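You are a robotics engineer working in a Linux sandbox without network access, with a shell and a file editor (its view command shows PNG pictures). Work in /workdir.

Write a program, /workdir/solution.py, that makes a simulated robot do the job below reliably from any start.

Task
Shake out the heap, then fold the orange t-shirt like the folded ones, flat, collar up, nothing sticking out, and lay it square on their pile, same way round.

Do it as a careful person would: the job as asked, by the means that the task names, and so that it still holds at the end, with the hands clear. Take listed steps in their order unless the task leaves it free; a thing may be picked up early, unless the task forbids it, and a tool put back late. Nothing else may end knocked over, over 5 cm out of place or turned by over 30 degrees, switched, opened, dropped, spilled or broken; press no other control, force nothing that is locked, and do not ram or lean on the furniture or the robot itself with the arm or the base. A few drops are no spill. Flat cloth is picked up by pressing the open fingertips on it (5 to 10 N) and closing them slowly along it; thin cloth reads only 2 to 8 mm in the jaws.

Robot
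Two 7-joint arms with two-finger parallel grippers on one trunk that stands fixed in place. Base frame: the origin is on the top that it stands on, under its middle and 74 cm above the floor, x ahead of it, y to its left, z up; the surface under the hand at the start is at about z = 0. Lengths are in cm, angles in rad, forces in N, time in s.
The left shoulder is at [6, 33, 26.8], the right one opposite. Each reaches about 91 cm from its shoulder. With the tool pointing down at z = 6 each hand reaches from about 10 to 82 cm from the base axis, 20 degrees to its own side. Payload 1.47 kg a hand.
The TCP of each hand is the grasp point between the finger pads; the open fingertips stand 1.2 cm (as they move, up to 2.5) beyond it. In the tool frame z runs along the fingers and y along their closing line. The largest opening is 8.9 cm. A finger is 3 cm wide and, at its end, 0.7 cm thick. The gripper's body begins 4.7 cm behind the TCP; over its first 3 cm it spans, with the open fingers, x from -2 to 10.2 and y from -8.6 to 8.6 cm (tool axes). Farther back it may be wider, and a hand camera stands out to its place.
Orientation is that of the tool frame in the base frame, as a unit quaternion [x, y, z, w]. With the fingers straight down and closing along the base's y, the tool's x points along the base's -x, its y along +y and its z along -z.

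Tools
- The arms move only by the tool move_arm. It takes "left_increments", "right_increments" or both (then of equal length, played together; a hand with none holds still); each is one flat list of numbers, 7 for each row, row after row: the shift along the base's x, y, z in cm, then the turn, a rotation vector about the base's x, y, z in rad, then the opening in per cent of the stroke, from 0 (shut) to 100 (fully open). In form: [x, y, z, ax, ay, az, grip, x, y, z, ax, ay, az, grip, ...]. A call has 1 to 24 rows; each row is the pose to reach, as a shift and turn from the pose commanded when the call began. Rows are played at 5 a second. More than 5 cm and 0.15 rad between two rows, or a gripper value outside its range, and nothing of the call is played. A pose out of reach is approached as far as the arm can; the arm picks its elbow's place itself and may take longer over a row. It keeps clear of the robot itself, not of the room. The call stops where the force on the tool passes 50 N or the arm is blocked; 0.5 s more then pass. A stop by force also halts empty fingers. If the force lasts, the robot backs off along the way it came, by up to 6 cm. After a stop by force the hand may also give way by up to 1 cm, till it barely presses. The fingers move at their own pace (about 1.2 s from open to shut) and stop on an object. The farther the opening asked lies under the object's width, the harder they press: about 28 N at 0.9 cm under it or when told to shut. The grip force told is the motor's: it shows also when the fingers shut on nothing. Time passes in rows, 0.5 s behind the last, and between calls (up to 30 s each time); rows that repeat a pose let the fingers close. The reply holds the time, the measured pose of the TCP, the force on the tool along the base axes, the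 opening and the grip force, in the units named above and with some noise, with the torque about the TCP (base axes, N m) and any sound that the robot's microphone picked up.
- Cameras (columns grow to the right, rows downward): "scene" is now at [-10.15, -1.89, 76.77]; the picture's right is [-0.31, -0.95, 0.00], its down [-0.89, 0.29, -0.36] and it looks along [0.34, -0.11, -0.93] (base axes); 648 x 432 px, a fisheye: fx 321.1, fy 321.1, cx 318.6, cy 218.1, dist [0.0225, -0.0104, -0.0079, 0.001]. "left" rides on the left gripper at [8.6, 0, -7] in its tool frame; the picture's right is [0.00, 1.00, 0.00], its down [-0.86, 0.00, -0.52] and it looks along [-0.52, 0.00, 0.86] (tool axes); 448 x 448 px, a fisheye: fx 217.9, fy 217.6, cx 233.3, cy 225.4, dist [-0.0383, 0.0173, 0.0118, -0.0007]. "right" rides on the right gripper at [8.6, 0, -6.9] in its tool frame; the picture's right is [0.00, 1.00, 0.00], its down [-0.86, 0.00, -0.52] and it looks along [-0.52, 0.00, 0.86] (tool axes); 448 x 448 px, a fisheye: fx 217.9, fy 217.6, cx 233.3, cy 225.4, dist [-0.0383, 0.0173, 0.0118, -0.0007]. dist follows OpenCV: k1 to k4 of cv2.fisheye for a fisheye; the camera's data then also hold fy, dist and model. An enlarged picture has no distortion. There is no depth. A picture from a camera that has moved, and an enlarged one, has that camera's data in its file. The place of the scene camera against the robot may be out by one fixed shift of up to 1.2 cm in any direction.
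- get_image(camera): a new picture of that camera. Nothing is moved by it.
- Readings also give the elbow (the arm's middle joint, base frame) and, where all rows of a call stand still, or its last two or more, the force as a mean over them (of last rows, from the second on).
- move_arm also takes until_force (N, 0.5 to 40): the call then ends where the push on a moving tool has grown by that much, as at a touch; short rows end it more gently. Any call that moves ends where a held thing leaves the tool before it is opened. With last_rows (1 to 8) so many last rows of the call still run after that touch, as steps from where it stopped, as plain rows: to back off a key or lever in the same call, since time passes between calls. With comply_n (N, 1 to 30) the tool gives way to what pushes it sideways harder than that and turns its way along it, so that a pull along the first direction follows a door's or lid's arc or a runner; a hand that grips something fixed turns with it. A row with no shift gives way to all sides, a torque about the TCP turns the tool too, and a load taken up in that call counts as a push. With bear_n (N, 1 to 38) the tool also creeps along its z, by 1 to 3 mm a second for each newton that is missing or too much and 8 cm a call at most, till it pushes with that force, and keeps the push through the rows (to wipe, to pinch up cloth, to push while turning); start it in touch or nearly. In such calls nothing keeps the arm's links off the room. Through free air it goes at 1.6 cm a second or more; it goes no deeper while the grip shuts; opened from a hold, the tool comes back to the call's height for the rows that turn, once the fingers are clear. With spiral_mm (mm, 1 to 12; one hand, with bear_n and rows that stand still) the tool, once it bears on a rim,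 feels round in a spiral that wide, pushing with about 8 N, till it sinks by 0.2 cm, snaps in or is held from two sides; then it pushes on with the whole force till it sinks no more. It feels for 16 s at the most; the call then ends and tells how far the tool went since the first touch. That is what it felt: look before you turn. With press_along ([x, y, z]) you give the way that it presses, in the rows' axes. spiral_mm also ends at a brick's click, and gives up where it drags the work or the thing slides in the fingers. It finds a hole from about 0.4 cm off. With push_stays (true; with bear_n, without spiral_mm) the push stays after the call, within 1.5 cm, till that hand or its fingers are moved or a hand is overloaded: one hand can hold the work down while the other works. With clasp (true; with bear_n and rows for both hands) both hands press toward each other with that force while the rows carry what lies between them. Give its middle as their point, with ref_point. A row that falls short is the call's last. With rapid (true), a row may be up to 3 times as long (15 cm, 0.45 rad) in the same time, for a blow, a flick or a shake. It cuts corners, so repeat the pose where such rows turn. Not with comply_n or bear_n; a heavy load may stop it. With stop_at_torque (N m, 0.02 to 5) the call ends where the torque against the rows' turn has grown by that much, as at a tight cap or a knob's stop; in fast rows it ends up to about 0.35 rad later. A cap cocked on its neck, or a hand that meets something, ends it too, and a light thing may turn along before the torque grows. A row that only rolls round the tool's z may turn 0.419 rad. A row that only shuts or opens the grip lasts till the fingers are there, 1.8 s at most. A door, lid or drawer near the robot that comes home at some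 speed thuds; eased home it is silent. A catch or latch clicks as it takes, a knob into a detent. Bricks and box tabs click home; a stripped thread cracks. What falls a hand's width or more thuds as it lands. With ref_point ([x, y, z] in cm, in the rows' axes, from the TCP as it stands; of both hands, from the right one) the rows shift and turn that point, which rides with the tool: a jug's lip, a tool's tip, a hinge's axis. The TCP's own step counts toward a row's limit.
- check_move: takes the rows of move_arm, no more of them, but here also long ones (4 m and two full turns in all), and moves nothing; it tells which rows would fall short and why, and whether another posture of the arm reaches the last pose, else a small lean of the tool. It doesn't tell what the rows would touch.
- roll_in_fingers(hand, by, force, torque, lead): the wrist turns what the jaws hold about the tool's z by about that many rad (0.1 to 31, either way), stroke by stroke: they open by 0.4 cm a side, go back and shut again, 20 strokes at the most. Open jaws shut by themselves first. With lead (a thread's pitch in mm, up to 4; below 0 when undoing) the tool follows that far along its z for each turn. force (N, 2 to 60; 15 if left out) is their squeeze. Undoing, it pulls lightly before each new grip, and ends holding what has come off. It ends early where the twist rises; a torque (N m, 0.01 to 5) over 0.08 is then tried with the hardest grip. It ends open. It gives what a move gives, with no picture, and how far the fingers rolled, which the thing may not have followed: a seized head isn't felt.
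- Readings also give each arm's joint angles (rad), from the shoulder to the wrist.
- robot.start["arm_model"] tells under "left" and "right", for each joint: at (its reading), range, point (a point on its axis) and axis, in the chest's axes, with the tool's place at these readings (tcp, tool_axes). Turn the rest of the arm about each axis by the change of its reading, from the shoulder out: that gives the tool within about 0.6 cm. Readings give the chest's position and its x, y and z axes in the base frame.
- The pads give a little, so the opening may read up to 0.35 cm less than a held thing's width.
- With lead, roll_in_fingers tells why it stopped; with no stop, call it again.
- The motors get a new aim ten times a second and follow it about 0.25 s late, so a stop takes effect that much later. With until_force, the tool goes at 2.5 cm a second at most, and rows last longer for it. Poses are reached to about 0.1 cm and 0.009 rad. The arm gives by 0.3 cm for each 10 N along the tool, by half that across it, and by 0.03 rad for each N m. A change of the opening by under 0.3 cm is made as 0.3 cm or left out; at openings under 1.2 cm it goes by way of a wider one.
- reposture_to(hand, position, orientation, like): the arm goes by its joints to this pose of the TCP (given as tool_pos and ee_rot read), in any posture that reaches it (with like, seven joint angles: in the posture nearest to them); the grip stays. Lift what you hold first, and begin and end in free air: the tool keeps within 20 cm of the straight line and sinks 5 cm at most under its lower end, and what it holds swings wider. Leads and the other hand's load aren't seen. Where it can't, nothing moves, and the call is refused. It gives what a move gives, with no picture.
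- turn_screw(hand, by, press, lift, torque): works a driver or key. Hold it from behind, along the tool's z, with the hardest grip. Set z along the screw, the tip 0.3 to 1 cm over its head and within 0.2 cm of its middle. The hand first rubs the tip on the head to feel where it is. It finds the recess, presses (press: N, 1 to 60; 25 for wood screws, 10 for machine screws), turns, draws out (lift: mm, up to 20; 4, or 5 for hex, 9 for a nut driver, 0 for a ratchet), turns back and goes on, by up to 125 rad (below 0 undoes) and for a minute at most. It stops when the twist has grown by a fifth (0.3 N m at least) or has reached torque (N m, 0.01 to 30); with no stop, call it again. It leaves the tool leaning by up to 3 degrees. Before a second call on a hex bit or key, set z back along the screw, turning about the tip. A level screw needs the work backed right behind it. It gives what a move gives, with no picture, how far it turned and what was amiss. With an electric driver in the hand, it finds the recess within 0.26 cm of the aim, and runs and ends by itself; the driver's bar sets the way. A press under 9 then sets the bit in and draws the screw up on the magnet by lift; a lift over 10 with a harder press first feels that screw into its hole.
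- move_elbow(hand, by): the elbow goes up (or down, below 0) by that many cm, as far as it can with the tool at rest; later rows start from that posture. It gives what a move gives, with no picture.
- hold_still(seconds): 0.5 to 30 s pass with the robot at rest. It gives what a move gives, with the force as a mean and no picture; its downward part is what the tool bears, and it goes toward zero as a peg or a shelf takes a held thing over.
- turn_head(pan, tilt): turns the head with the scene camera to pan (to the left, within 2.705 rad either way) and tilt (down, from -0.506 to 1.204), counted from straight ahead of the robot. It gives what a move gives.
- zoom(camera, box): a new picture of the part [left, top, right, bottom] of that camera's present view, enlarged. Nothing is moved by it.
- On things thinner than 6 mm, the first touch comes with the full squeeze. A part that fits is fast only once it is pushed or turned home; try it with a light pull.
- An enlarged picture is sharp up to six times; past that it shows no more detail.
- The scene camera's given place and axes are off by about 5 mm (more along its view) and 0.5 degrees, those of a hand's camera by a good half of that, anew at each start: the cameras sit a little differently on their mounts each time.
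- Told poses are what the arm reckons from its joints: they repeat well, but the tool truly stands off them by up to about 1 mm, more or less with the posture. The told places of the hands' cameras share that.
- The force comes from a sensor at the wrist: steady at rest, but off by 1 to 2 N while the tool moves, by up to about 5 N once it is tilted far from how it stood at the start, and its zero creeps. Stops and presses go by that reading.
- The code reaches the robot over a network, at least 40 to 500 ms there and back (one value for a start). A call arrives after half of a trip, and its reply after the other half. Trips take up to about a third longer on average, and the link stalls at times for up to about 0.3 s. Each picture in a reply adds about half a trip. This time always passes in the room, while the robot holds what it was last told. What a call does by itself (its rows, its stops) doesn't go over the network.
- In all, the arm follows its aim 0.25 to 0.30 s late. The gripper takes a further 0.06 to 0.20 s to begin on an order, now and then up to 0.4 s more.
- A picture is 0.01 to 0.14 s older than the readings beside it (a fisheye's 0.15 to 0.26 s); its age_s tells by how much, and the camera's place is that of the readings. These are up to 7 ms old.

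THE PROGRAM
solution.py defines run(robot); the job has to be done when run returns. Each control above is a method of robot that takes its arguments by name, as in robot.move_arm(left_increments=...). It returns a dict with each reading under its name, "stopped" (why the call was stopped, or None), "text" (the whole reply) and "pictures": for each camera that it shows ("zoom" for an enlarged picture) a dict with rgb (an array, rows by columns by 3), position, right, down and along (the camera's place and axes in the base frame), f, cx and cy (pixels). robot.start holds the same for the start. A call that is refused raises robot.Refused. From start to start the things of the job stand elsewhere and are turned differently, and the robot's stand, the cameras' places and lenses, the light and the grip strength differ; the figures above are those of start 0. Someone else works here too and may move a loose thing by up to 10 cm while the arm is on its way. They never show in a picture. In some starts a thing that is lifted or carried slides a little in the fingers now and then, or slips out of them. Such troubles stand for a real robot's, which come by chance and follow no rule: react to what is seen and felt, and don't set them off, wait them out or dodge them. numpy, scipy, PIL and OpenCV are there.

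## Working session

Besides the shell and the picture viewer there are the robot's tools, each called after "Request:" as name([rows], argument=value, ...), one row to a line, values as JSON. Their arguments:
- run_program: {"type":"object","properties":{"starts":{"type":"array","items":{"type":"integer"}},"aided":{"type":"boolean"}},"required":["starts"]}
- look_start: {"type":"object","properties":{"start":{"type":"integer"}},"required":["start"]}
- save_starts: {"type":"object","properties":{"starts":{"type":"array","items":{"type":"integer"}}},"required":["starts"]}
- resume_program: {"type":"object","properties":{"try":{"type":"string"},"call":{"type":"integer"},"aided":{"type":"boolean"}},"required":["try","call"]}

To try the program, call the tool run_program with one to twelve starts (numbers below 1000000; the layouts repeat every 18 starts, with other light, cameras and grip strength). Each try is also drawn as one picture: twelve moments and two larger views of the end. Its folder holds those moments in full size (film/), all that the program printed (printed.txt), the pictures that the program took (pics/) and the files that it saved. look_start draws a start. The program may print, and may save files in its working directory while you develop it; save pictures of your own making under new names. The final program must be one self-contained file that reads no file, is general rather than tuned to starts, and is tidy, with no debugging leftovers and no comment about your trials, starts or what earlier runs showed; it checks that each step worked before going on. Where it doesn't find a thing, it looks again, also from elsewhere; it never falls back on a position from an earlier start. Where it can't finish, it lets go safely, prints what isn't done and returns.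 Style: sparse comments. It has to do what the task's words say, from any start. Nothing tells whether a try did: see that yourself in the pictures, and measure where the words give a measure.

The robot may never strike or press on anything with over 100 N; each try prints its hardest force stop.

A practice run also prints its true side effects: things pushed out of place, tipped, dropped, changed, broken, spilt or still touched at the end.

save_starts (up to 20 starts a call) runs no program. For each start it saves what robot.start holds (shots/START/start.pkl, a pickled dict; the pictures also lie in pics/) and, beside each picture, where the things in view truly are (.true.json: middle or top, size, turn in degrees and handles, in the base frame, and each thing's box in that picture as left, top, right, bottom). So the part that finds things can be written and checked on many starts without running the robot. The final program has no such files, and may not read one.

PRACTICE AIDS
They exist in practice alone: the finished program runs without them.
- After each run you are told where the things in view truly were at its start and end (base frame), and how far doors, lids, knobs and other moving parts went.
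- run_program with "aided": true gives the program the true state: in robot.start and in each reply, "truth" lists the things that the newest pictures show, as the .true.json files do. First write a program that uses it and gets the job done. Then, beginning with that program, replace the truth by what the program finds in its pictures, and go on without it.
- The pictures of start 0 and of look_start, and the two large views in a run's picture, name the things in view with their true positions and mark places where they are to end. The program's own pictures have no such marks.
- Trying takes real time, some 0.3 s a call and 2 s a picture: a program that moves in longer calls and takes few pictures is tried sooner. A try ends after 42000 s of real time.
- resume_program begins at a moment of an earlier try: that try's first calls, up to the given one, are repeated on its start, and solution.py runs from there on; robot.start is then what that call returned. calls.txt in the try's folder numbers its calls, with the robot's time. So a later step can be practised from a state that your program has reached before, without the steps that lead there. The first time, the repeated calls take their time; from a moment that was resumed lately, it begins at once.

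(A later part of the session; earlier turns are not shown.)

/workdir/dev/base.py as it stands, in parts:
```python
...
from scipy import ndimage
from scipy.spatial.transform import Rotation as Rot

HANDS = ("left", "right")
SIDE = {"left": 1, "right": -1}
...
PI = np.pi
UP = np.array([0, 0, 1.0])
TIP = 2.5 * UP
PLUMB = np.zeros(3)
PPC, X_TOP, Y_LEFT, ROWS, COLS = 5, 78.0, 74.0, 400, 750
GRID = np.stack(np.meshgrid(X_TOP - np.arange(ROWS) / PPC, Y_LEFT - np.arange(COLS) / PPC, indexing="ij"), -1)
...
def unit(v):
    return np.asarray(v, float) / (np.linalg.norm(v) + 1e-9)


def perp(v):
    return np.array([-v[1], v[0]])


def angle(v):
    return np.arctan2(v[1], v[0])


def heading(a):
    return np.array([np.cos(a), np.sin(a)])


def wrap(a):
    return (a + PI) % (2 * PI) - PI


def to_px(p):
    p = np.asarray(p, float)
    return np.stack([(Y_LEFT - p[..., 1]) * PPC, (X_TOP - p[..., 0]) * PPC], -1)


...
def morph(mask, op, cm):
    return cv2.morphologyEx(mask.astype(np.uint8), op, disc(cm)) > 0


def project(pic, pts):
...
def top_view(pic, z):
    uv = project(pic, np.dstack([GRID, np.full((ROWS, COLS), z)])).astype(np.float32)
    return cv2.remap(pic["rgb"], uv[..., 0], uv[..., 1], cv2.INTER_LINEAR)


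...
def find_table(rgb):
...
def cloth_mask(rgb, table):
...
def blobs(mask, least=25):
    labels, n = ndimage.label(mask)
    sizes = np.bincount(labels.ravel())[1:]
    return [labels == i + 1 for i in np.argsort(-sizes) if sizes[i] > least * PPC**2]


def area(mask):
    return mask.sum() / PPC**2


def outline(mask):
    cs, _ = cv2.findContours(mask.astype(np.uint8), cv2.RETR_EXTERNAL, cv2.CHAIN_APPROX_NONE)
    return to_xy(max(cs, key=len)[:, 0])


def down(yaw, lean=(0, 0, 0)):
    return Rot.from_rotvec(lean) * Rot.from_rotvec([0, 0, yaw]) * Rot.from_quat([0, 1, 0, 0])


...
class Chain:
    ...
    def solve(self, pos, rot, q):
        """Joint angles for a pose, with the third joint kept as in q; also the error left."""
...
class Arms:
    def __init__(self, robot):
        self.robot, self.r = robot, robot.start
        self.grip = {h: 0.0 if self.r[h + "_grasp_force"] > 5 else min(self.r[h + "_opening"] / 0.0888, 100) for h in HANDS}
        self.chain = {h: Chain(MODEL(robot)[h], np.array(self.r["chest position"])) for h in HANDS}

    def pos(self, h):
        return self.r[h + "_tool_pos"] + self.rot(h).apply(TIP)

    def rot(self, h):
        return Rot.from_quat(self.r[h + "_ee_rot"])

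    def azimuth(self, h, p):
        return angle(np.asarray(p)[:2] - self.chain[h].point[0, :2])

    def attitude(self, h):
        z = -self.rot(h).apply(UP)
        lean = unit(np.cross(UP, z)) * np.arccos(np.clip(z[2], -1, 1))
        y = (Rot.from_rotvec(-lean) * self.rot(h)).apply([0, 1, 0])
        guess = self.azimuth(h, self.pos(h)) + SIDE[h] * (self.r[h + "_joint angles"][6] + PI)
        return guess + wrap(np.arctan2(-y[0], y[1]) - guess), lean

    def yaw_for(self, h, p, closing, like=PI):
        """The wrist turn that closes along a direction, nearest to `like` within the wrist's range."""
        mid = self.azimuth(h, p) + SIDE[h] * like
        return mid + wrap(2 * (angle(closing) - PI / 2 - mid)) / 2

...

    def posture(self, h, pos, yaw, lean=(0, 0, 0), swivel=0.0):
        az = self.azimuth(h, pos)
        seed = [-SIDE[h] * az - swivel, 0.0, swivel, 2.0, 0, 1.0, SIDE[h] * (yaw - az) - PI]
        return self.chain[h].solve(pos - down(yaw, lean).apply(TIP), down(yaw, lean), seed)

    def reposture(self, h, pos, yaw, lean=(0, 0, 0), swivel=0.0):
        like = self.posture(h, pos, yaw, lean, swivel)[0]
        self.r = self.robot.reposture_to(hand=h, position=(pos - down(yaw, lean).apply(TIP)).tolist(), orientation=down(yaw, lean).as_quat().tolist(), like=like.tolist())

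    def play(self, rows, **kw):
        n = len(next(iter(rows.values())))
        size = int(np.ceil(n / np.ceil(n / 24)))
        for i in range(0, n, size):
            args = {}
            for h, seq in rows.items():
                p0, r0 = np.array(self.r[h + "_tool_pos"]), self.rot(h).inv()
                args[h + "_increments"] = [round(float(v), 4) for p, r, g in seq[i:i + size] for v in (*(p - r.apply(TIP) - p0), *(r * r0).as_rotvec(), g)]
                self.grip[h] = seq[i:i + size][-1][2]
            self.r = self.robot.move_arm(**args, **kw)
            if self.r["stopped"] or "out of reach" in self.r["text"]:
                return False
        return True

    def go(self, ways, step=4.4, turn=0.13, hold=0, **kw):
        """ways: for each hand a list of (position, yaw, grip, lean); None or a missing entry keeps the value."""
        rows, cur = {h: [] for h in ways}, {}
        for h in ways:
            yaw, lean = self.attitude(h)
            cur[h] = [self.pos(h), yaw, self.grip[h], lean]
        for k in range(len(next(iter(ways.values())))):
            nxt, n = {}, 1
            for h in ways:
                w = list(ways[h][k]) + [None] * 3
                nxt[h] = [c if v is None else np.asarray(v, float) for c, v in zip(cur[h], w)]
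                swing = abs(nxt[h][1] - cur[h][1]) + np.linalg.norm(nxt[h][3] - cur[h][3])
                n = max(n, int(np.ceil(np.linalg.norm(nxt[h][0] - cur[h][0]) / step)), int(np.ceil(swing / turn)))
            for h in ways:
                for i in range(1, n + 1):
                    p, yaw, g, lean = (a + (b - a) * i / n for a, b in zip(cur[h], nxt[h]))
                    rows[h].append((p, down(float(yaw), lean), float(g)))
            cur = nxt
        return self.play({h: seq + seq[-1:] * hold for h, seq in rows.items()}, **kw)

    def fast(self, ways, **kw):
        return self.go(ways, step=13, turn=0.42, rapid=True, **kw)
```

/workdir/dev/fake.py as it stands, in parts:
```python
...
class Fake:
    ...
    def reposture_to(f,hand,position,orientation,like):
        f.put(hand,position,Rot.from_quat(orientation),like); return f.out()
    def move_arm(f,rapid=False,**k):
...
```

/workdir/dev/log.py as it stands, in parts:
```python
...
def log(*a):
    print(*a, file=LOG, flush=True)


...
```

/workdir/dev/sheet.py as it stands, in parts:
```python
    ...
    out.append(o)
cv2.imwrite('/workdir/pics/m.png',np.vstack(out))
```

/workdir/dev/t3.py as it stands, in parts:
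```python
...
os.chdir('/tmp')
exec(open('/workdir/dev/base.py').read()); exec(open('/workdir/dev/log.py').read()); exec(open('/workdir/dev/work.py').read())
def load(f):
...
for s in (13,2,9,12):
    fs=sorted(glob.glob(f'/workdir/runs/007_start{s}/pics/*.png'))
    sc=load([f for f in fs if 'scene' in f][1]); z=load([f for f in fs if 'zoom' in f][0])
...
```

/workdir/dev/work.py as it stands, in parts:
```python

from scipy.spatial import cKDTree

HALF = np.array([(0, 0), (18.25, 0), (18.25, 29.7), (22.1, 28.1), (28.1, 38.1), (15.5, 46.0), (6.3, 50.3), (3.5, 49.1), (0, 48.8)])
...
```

```bash
cd /workdir; cp dev/work.py dev/work_old.py; cp dev/base.py dev/base_old.py; python3 - <<'E'
s=open('dev/base.py').read()
s=s.replace("from scipy.spatial.transform import Rotation as Rot","from scipy.spatial import cKDTree\nfrom scipy.spatial.transform import Rotation as Rot")
s=s.replace('''def down(yaw, lean=(0, 0, 0)):
    return Rot.from_rotvec(lean) * Rot.from_rotvec([0, 0, yaw]) * Rot.from_quat([0, 1, 0, 0])
''','''def down(yaw, lean=PLUMB):
    return Rot.from_rotvec(lean) * Rot.from_rotvec([0, 0, yaw]) * Rot.from_quat([0, 1, 0, 0])


def split(rot, guess):
    """The yaw (nearest to a guess) and the lean that `down` turns into this orientation."""
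    z = -rot.apply(UP)
    lean = unit(np.cross(UP, z)) * np.arccos(np.clip(z[2], -1, 1))
    y = (Rot.from_rotvec(-lean) * rot).apply([0, 1, 0])
    return guess + wrap(np.arctan2(-y[0], y[1]) - guess), lean
''')
a=s.index("    def attitude(self, h):"); b=s.index("    def yaw_for(")
s=s[:a]+'''    def attitude(self, h):
        return split(self.rot(h), self.yaw[h])

'''+s[b:]
s=s.replace('''        self.chain = {h''','''        self.yaw = {h: PI * SIDE[h] for h in HANDS}
        self.chain = {h''')
s=s.replace('''    def play(self, rows, **kw):''','''    def holds(self, h):
        return self.grip[h] == 0 and self.r[h + "_opening"] > 0.1

    def play(self, rows, **kw):''')
a=s.index("    def posture("); b=s.index("    def holds(")
s=s[:a]+'''    def reposture(self, h, pos, yaw):
        az, tcp = self.azimuth(h, pos), pos - down(yaw).apply(TIP)
        like = self.chain[h].solve(tcp, down(yaw), [-SIDE[h] * az, 0, 0, 2, 0, 1, SIDE[h] * (yaw - az) - PI])[0]
        self.r = self.robot.reposture_to(hand=h, position=tcp.tolist(), orientation=down(yaw).as_quat().tolist(), like=like.tolist())
        self.yaw[h] = yaw

'''+s[b:]
a=s.index("    def play(")
s=s[:a]+'''    def play(self, rows, **kw):
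        """rows: for each hand a list of (position, yaw, grip, lean). Tells whether all of them were played."""
        n = len(next(iter(rows.values())))
        size = int(np.ceil(n / np.ceil(n / 24)))
        for i in range(0, n, size):
            part, args = {h: seq[i:i + size] for h, seq in rows.items()}, {}
            for h, seq in part.items():
                p0, r0 = np.array(self.r[h + "_tool_pos"]), self.rot(h).inv()
                poses = [(p, down(yaw, lean), g) for p, yaw, g, lean in seq]
                args[h + "_increments"] = [round(float(v), 4) for p, r, g in poses for v in (*(p - r.apply(TIP) - p0), *(r * r0).as_rotvec(), g)]
            self.r = self.robot.move_arm(**args, **kw)
            for h, seq in part.items():
                _, self.yaw[h], self.grip[h], _ = min(seq[::-1], key=lambda row: round(np.linalg.norm(row[0] - self.pos(h)) + 10 * (down(row[1], row[3]) * self.rot(h).inv()).magnitude()))
            if self.r["stopped"] or any(np.linalg.norm((seq[-1][0] - self.pos(h))[:2 if "bear_n" in kw else 3]) > 2 for h, seq in part.items()):
                return False
        return True

    def go(self, ways, step=4.4, turn=0.13, hold=0, **kw):
        """ways: for each hand a list of (position, yaw, grip, lean); None or a missing entry keeps the value."""
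        rows, cur = {h: [] for h in ways}, {}
        for h in ways:
            yaw, lean = self.attitude(h)
            cur[h] = [self.pos(h), yaw, self.grip[h], lean]
        for k in range(len(next(iter(ways.values())))):
            nxt, n = {}, 1
            for h in ways:
                nxt[h] = [c if v is None else np.asarray(v, float) for c, v in zip(cur[h], list(ways[h][k]) + [None] * 3)]
                swing = np.hypot(nxt[h][1] - cur[h][1], np.linalg.norm(nxt[h][3] - cur[h][3])) + 0.3 * abs(nxt[h][1] - cur[h][1]) * np.linalg.norm(nxt[h][3] + cur[h][3])
                n = max(n, int(np.ceil(np.linalg.norm(nxt[h][0] - cur[h][0]) / step)), int(np.ceil(swing / turn)))
            for h in ways:
                for i in range(1, n + 1):
                    p, yaw, g, lean = (a + (b - a) * i / n for a, b in zip(cur[h], nxt[h]))
                    rows[h].append((p, float(yaw), float(g), lean))
            cur = nxt
        return self.play({h: seq + seq[-1:] * hold for h, seq in rows.items()}, **kw)

    def fast(self, ways, step=13, **kw):
        return self.go(ways, step=step, turn=0.4, rapid=True, **kw)
'''
open('dev/base.py','w').write(s)
E
cat > dev/shape.py <<'E'


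HALF = np.array([(0, 0), (18.25, 0), (18.25, 29.7), (22.1, 28.1), (28.1, 38.1), (15.5, 46.0), (6.3, 50.3), (3.5, 49.1), (0, 48.8)])
SIDE_SEAM, LENGTH, CUFF = HALF[1, 0], HALF[:, 1].max(), HALF[3:5].mean(0)


def trace(poly, step=1.0):
    """Evenly spaced points round a closed polygon."""
    poly = np.vstack([poly, poly[:1]])
    s = np.r_[0, np.cumsum(np.linalg.norm(np.diff(poly, axis=0), axis=1))]
    return np.stack([np.interp(np.arange(0, s[-1], step), s, c) for c in poly.T], -1)


SHIRT = trace(np.vstack([HALF, HALF[-2:0:-1] * [-1, 1]]))


def sample(image, p):
    c, r = np.moveaxis(np.round(to_px(p)).astype(int), -1, 0)
    return image[np.clip(r, 0, ROWS - 1), np.clip(c, 0, COLS - 1)]


def paint(poly):
    return cv2.fillPoly(np.zeros((ROWS, COLS), np.uint8), [np.round(to_px(poly)).astype(np.int32)], 1) > 0


def centre(mask):
    return GRID[mask].mean(0)


class Frame:
    """Axes on the table: b along the direction `turn`, a across it."""

    def __init__(self, origin, turn):
        self.o, self.turn = np.asarray(origin, float), turn
        self.v = heading(turn)
        self.u = -perp(self.v)

    def at(self, a, b):
        return self.o + np.multiply.outer(a, self.u) + np.multiply.outer(b, self.v)

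    def of(self, p):
        return np.stack([(p - self.o) @ self.u, (p - self.o) @ self.v], -1)

    def fit(self, model, edge, blind):
        """The frame that lays the model on the edge, and each model point's miss (0 where hidden)."""
        tree, f = cKDTree(edge), self
        for soft in np.repeat((4, 2, 1, 0.6), 8):
            p = f.at(*model.T)
            d, i = tree.query(p)
            w = ~sample(blind, p) / (1 + (d / soft) ** 2) ** 2 + 1e-9
            cp, cq = np.average(p, 0, w), np.average(edge[i], 0, w)
            a, b = p - cp, edge[i] - cq
            t = np.arctan2(w @ (a[:, 0] * b[:, 1] - a[:, 1] * b[:, 0]), w @ (a * b).sum(1))
            f = Frame(cq + (f.o - cp) * np.cos(t) + perp(f.o - cp) * np.sin(t), f.turn + t)
        p = f.at(*model.T)
        return f, tree.query(p)[0] * ~sample(blind, p)


def daisy(mask, white):
    """Middle of the print on a piece of cloth, if it shows."""
    found = blobs(morph(ndimage.binary_fill_holes(white & morph(mask, cv2.MORPH_ERODE, 0.6)), cv2.MORPH_OPEN, 0.8), 6)
    return centre(found[0]) if found else None


class Packet(Frame):
    """A folded shirt: the origin is its middle and b runs from the collar to the fold."""

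    def __init__(self, mask, toward):
        edge = trace(outline(mask), 0.3)
        turn = -np.radians(cv2.minAreaRect(to_px(edge).astype(np.float32))[2])
        o = centre(mask)
        turn += np.round(wrap(angle(toward(o)) - turn) / (PI / 2)) * PI / 2
        for _ in range(3):
            super().__init__(o, turn)
            ab, at, slope = self.of(edge), np.zeros((2, 2)), []
            for axis in (0, 1):
                for k, sign in enumerate((-1, 1)):
                    t, d = ab[(sign * ab[:, axis] > 0) & (np.abs(ab[:, 1 - axis]) < 0.75 * np.abs(ab[:, 1 - axis]).max())].T[[1 - axis, axis]]
                    at[axis, k] = np.median(d)
                    slope.append(np.polyfit(t, d, 1)[0] * (2 * axis - 1))
            o, turn = self.at(*at.mean(1)), turn + np.median(slope)
        super().__init__(o, turn)
        self.size = at[:, 1] - at[:, 0]
        beyond = (np.abs(self.of(edge)) - self.size / 2).max(1)
        self.bulge, self.dent = beyond.max(), -np.percentile(beyond, 8)


def corners(mask, pic):
    """Convex corners of the outline as (point, outward, sharpness, length of stitched hem that ends there), and the longest hem."""
    step, k = 0.25, 16
    edge = ndimage.gaussian_filter1d(trace(outline(mask), step), 1.5, axis=0, mode="wrap")
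    chord = lambda n: (edge - np.roll(edge, n, 0)) / (np.linalg.norm(edge - np.roll(edge, n, 0), axis=1, keepdims=True) + 1e-6)
    inward = (chord(4) - chord(-4))[:, ::-1] * [-0.5, 0.5]
    inward *= 1 if sample(mask, edge + inward).mean() > 0.5 else -1
    across = edge[:, None] + inward[:, None] * np.arange(0.6, 2.35, 0.1)[:, None]
    uv = project(pic, np.dstack([across, np.full(across.shape[:2], 0.4)])).astype(np.float32)
    shade = ndimage.gaussian_filter1d(cv2.remap(np.log(pic["rgb"][..., 0].astype(np.float32) + 5), uv[..., 0], uv[..., 1], cv2.INTER_LINEAR), 2, axis=0, mode="wrap")
    line = (np.minimum(shade[:, :-8], shade[:, 8:]) - shade[:, 4:-4]).max(1)
    stitched = ndimage.median_filter(line, 15, mode="wrap") > 0.04
    first = stitched.argmin()
    labels, n = ndimage.label(np.roll(stitched, -first))
    runs = [(np.flatnonzero(labels == i + 1) + first) % len(edge) for i in range(n)]
    out = chord(k) + chord(-k)
    sharp = np.linalg.norm(out, axis=1) * ((out * inward).sum(1) < 0)
    found = []
    for i in np.flatnonzero((sharp == ndimage.maximum_filter1d(sharp, 2 * k + 1, mode="wrap")) & (sharp > 0.65)):
        ends = [np.linalg.norm(edge[r[0]] - edge[r[-1]]) for r in runs if np.linalg.norm(edge[r[[0, -1]]] - edge[i], axis=1).min() < 3.5]
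        found.append((edge[i], unit(out[i]), sharp[i], max(ends, default=0)))
    return found, edge, stitched
E
cat > dev/t4.py <<'E'
import sys,glob,json,os
os.chdir('/tmp')
for n in ('base','log','shape'): exec(open(f'/workdir/dev/{n}.py').read())
def load(f):
    p=json.load(open(f[:-4]+'.json')); p['rgb']=cv2.imread(f)[...,::-1].copy(); return p
ims=[]
for s in (1,4,6,10,28,13):
    fs=sorted(glob.glob(f'/workdir/runs/007_start{s}/pics/*.png'))
    sc=load([f for f in fs if 'scene' in f][1]); inset=find_table(top_view(sc,0))[0]
    row=[]
    for f in [f for f in fs if 'zoom' in f][:4]:
        z=load(f); rgb=top_view(z,.4)
        mk,wh=cloth_mask(rgb,inset>.4)
        m=blobs(mk&(GRID[...,1]<(17 if s!=13 else 26)))[0]
        cs,edge,st=corners(m,z)
        im=np.clip(rgb[...,::-1]*(150/np.median(rgb[m][:,0])),0,255).astype(np.uint8).copy()
        for p in to_px(edge[st]).astype(int): im[p[1],p[0]]=(0,255,0)
        for p,o,sh,hm in cs:
            q=to_px(p).astype(int); cv2.line(im,q,to_px(p+o*3).astype(int),(255,0,0),2); cv2.putText(im,f'{sh:.1f} {hm:.0f}',to_px(p+o*4).astype(int)-[15,0],0,.4,(255,255,255),1)
        if s==13 and area(m)<600:
            pk=Packet(m,lambda o:daisy(m,wh)-o); print(pk.o,pk.turn,pk.size,pk.bulge,pk.dent)
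        row.append(im[40:340,(280 if s!=13 else 200):(700 if s!=13 else 620)])
    ims.append(np.hstack(row))
cv2.imwrite('/workdir/pics/m.png',np.vstack(ims))
E
python3 dev/t4.py
```

```text
[49.13979713 -0.94579172] -3.2509283192606033 [20.36780019 23.83003771] 1.4100417610043525 0.30800014592612823
```

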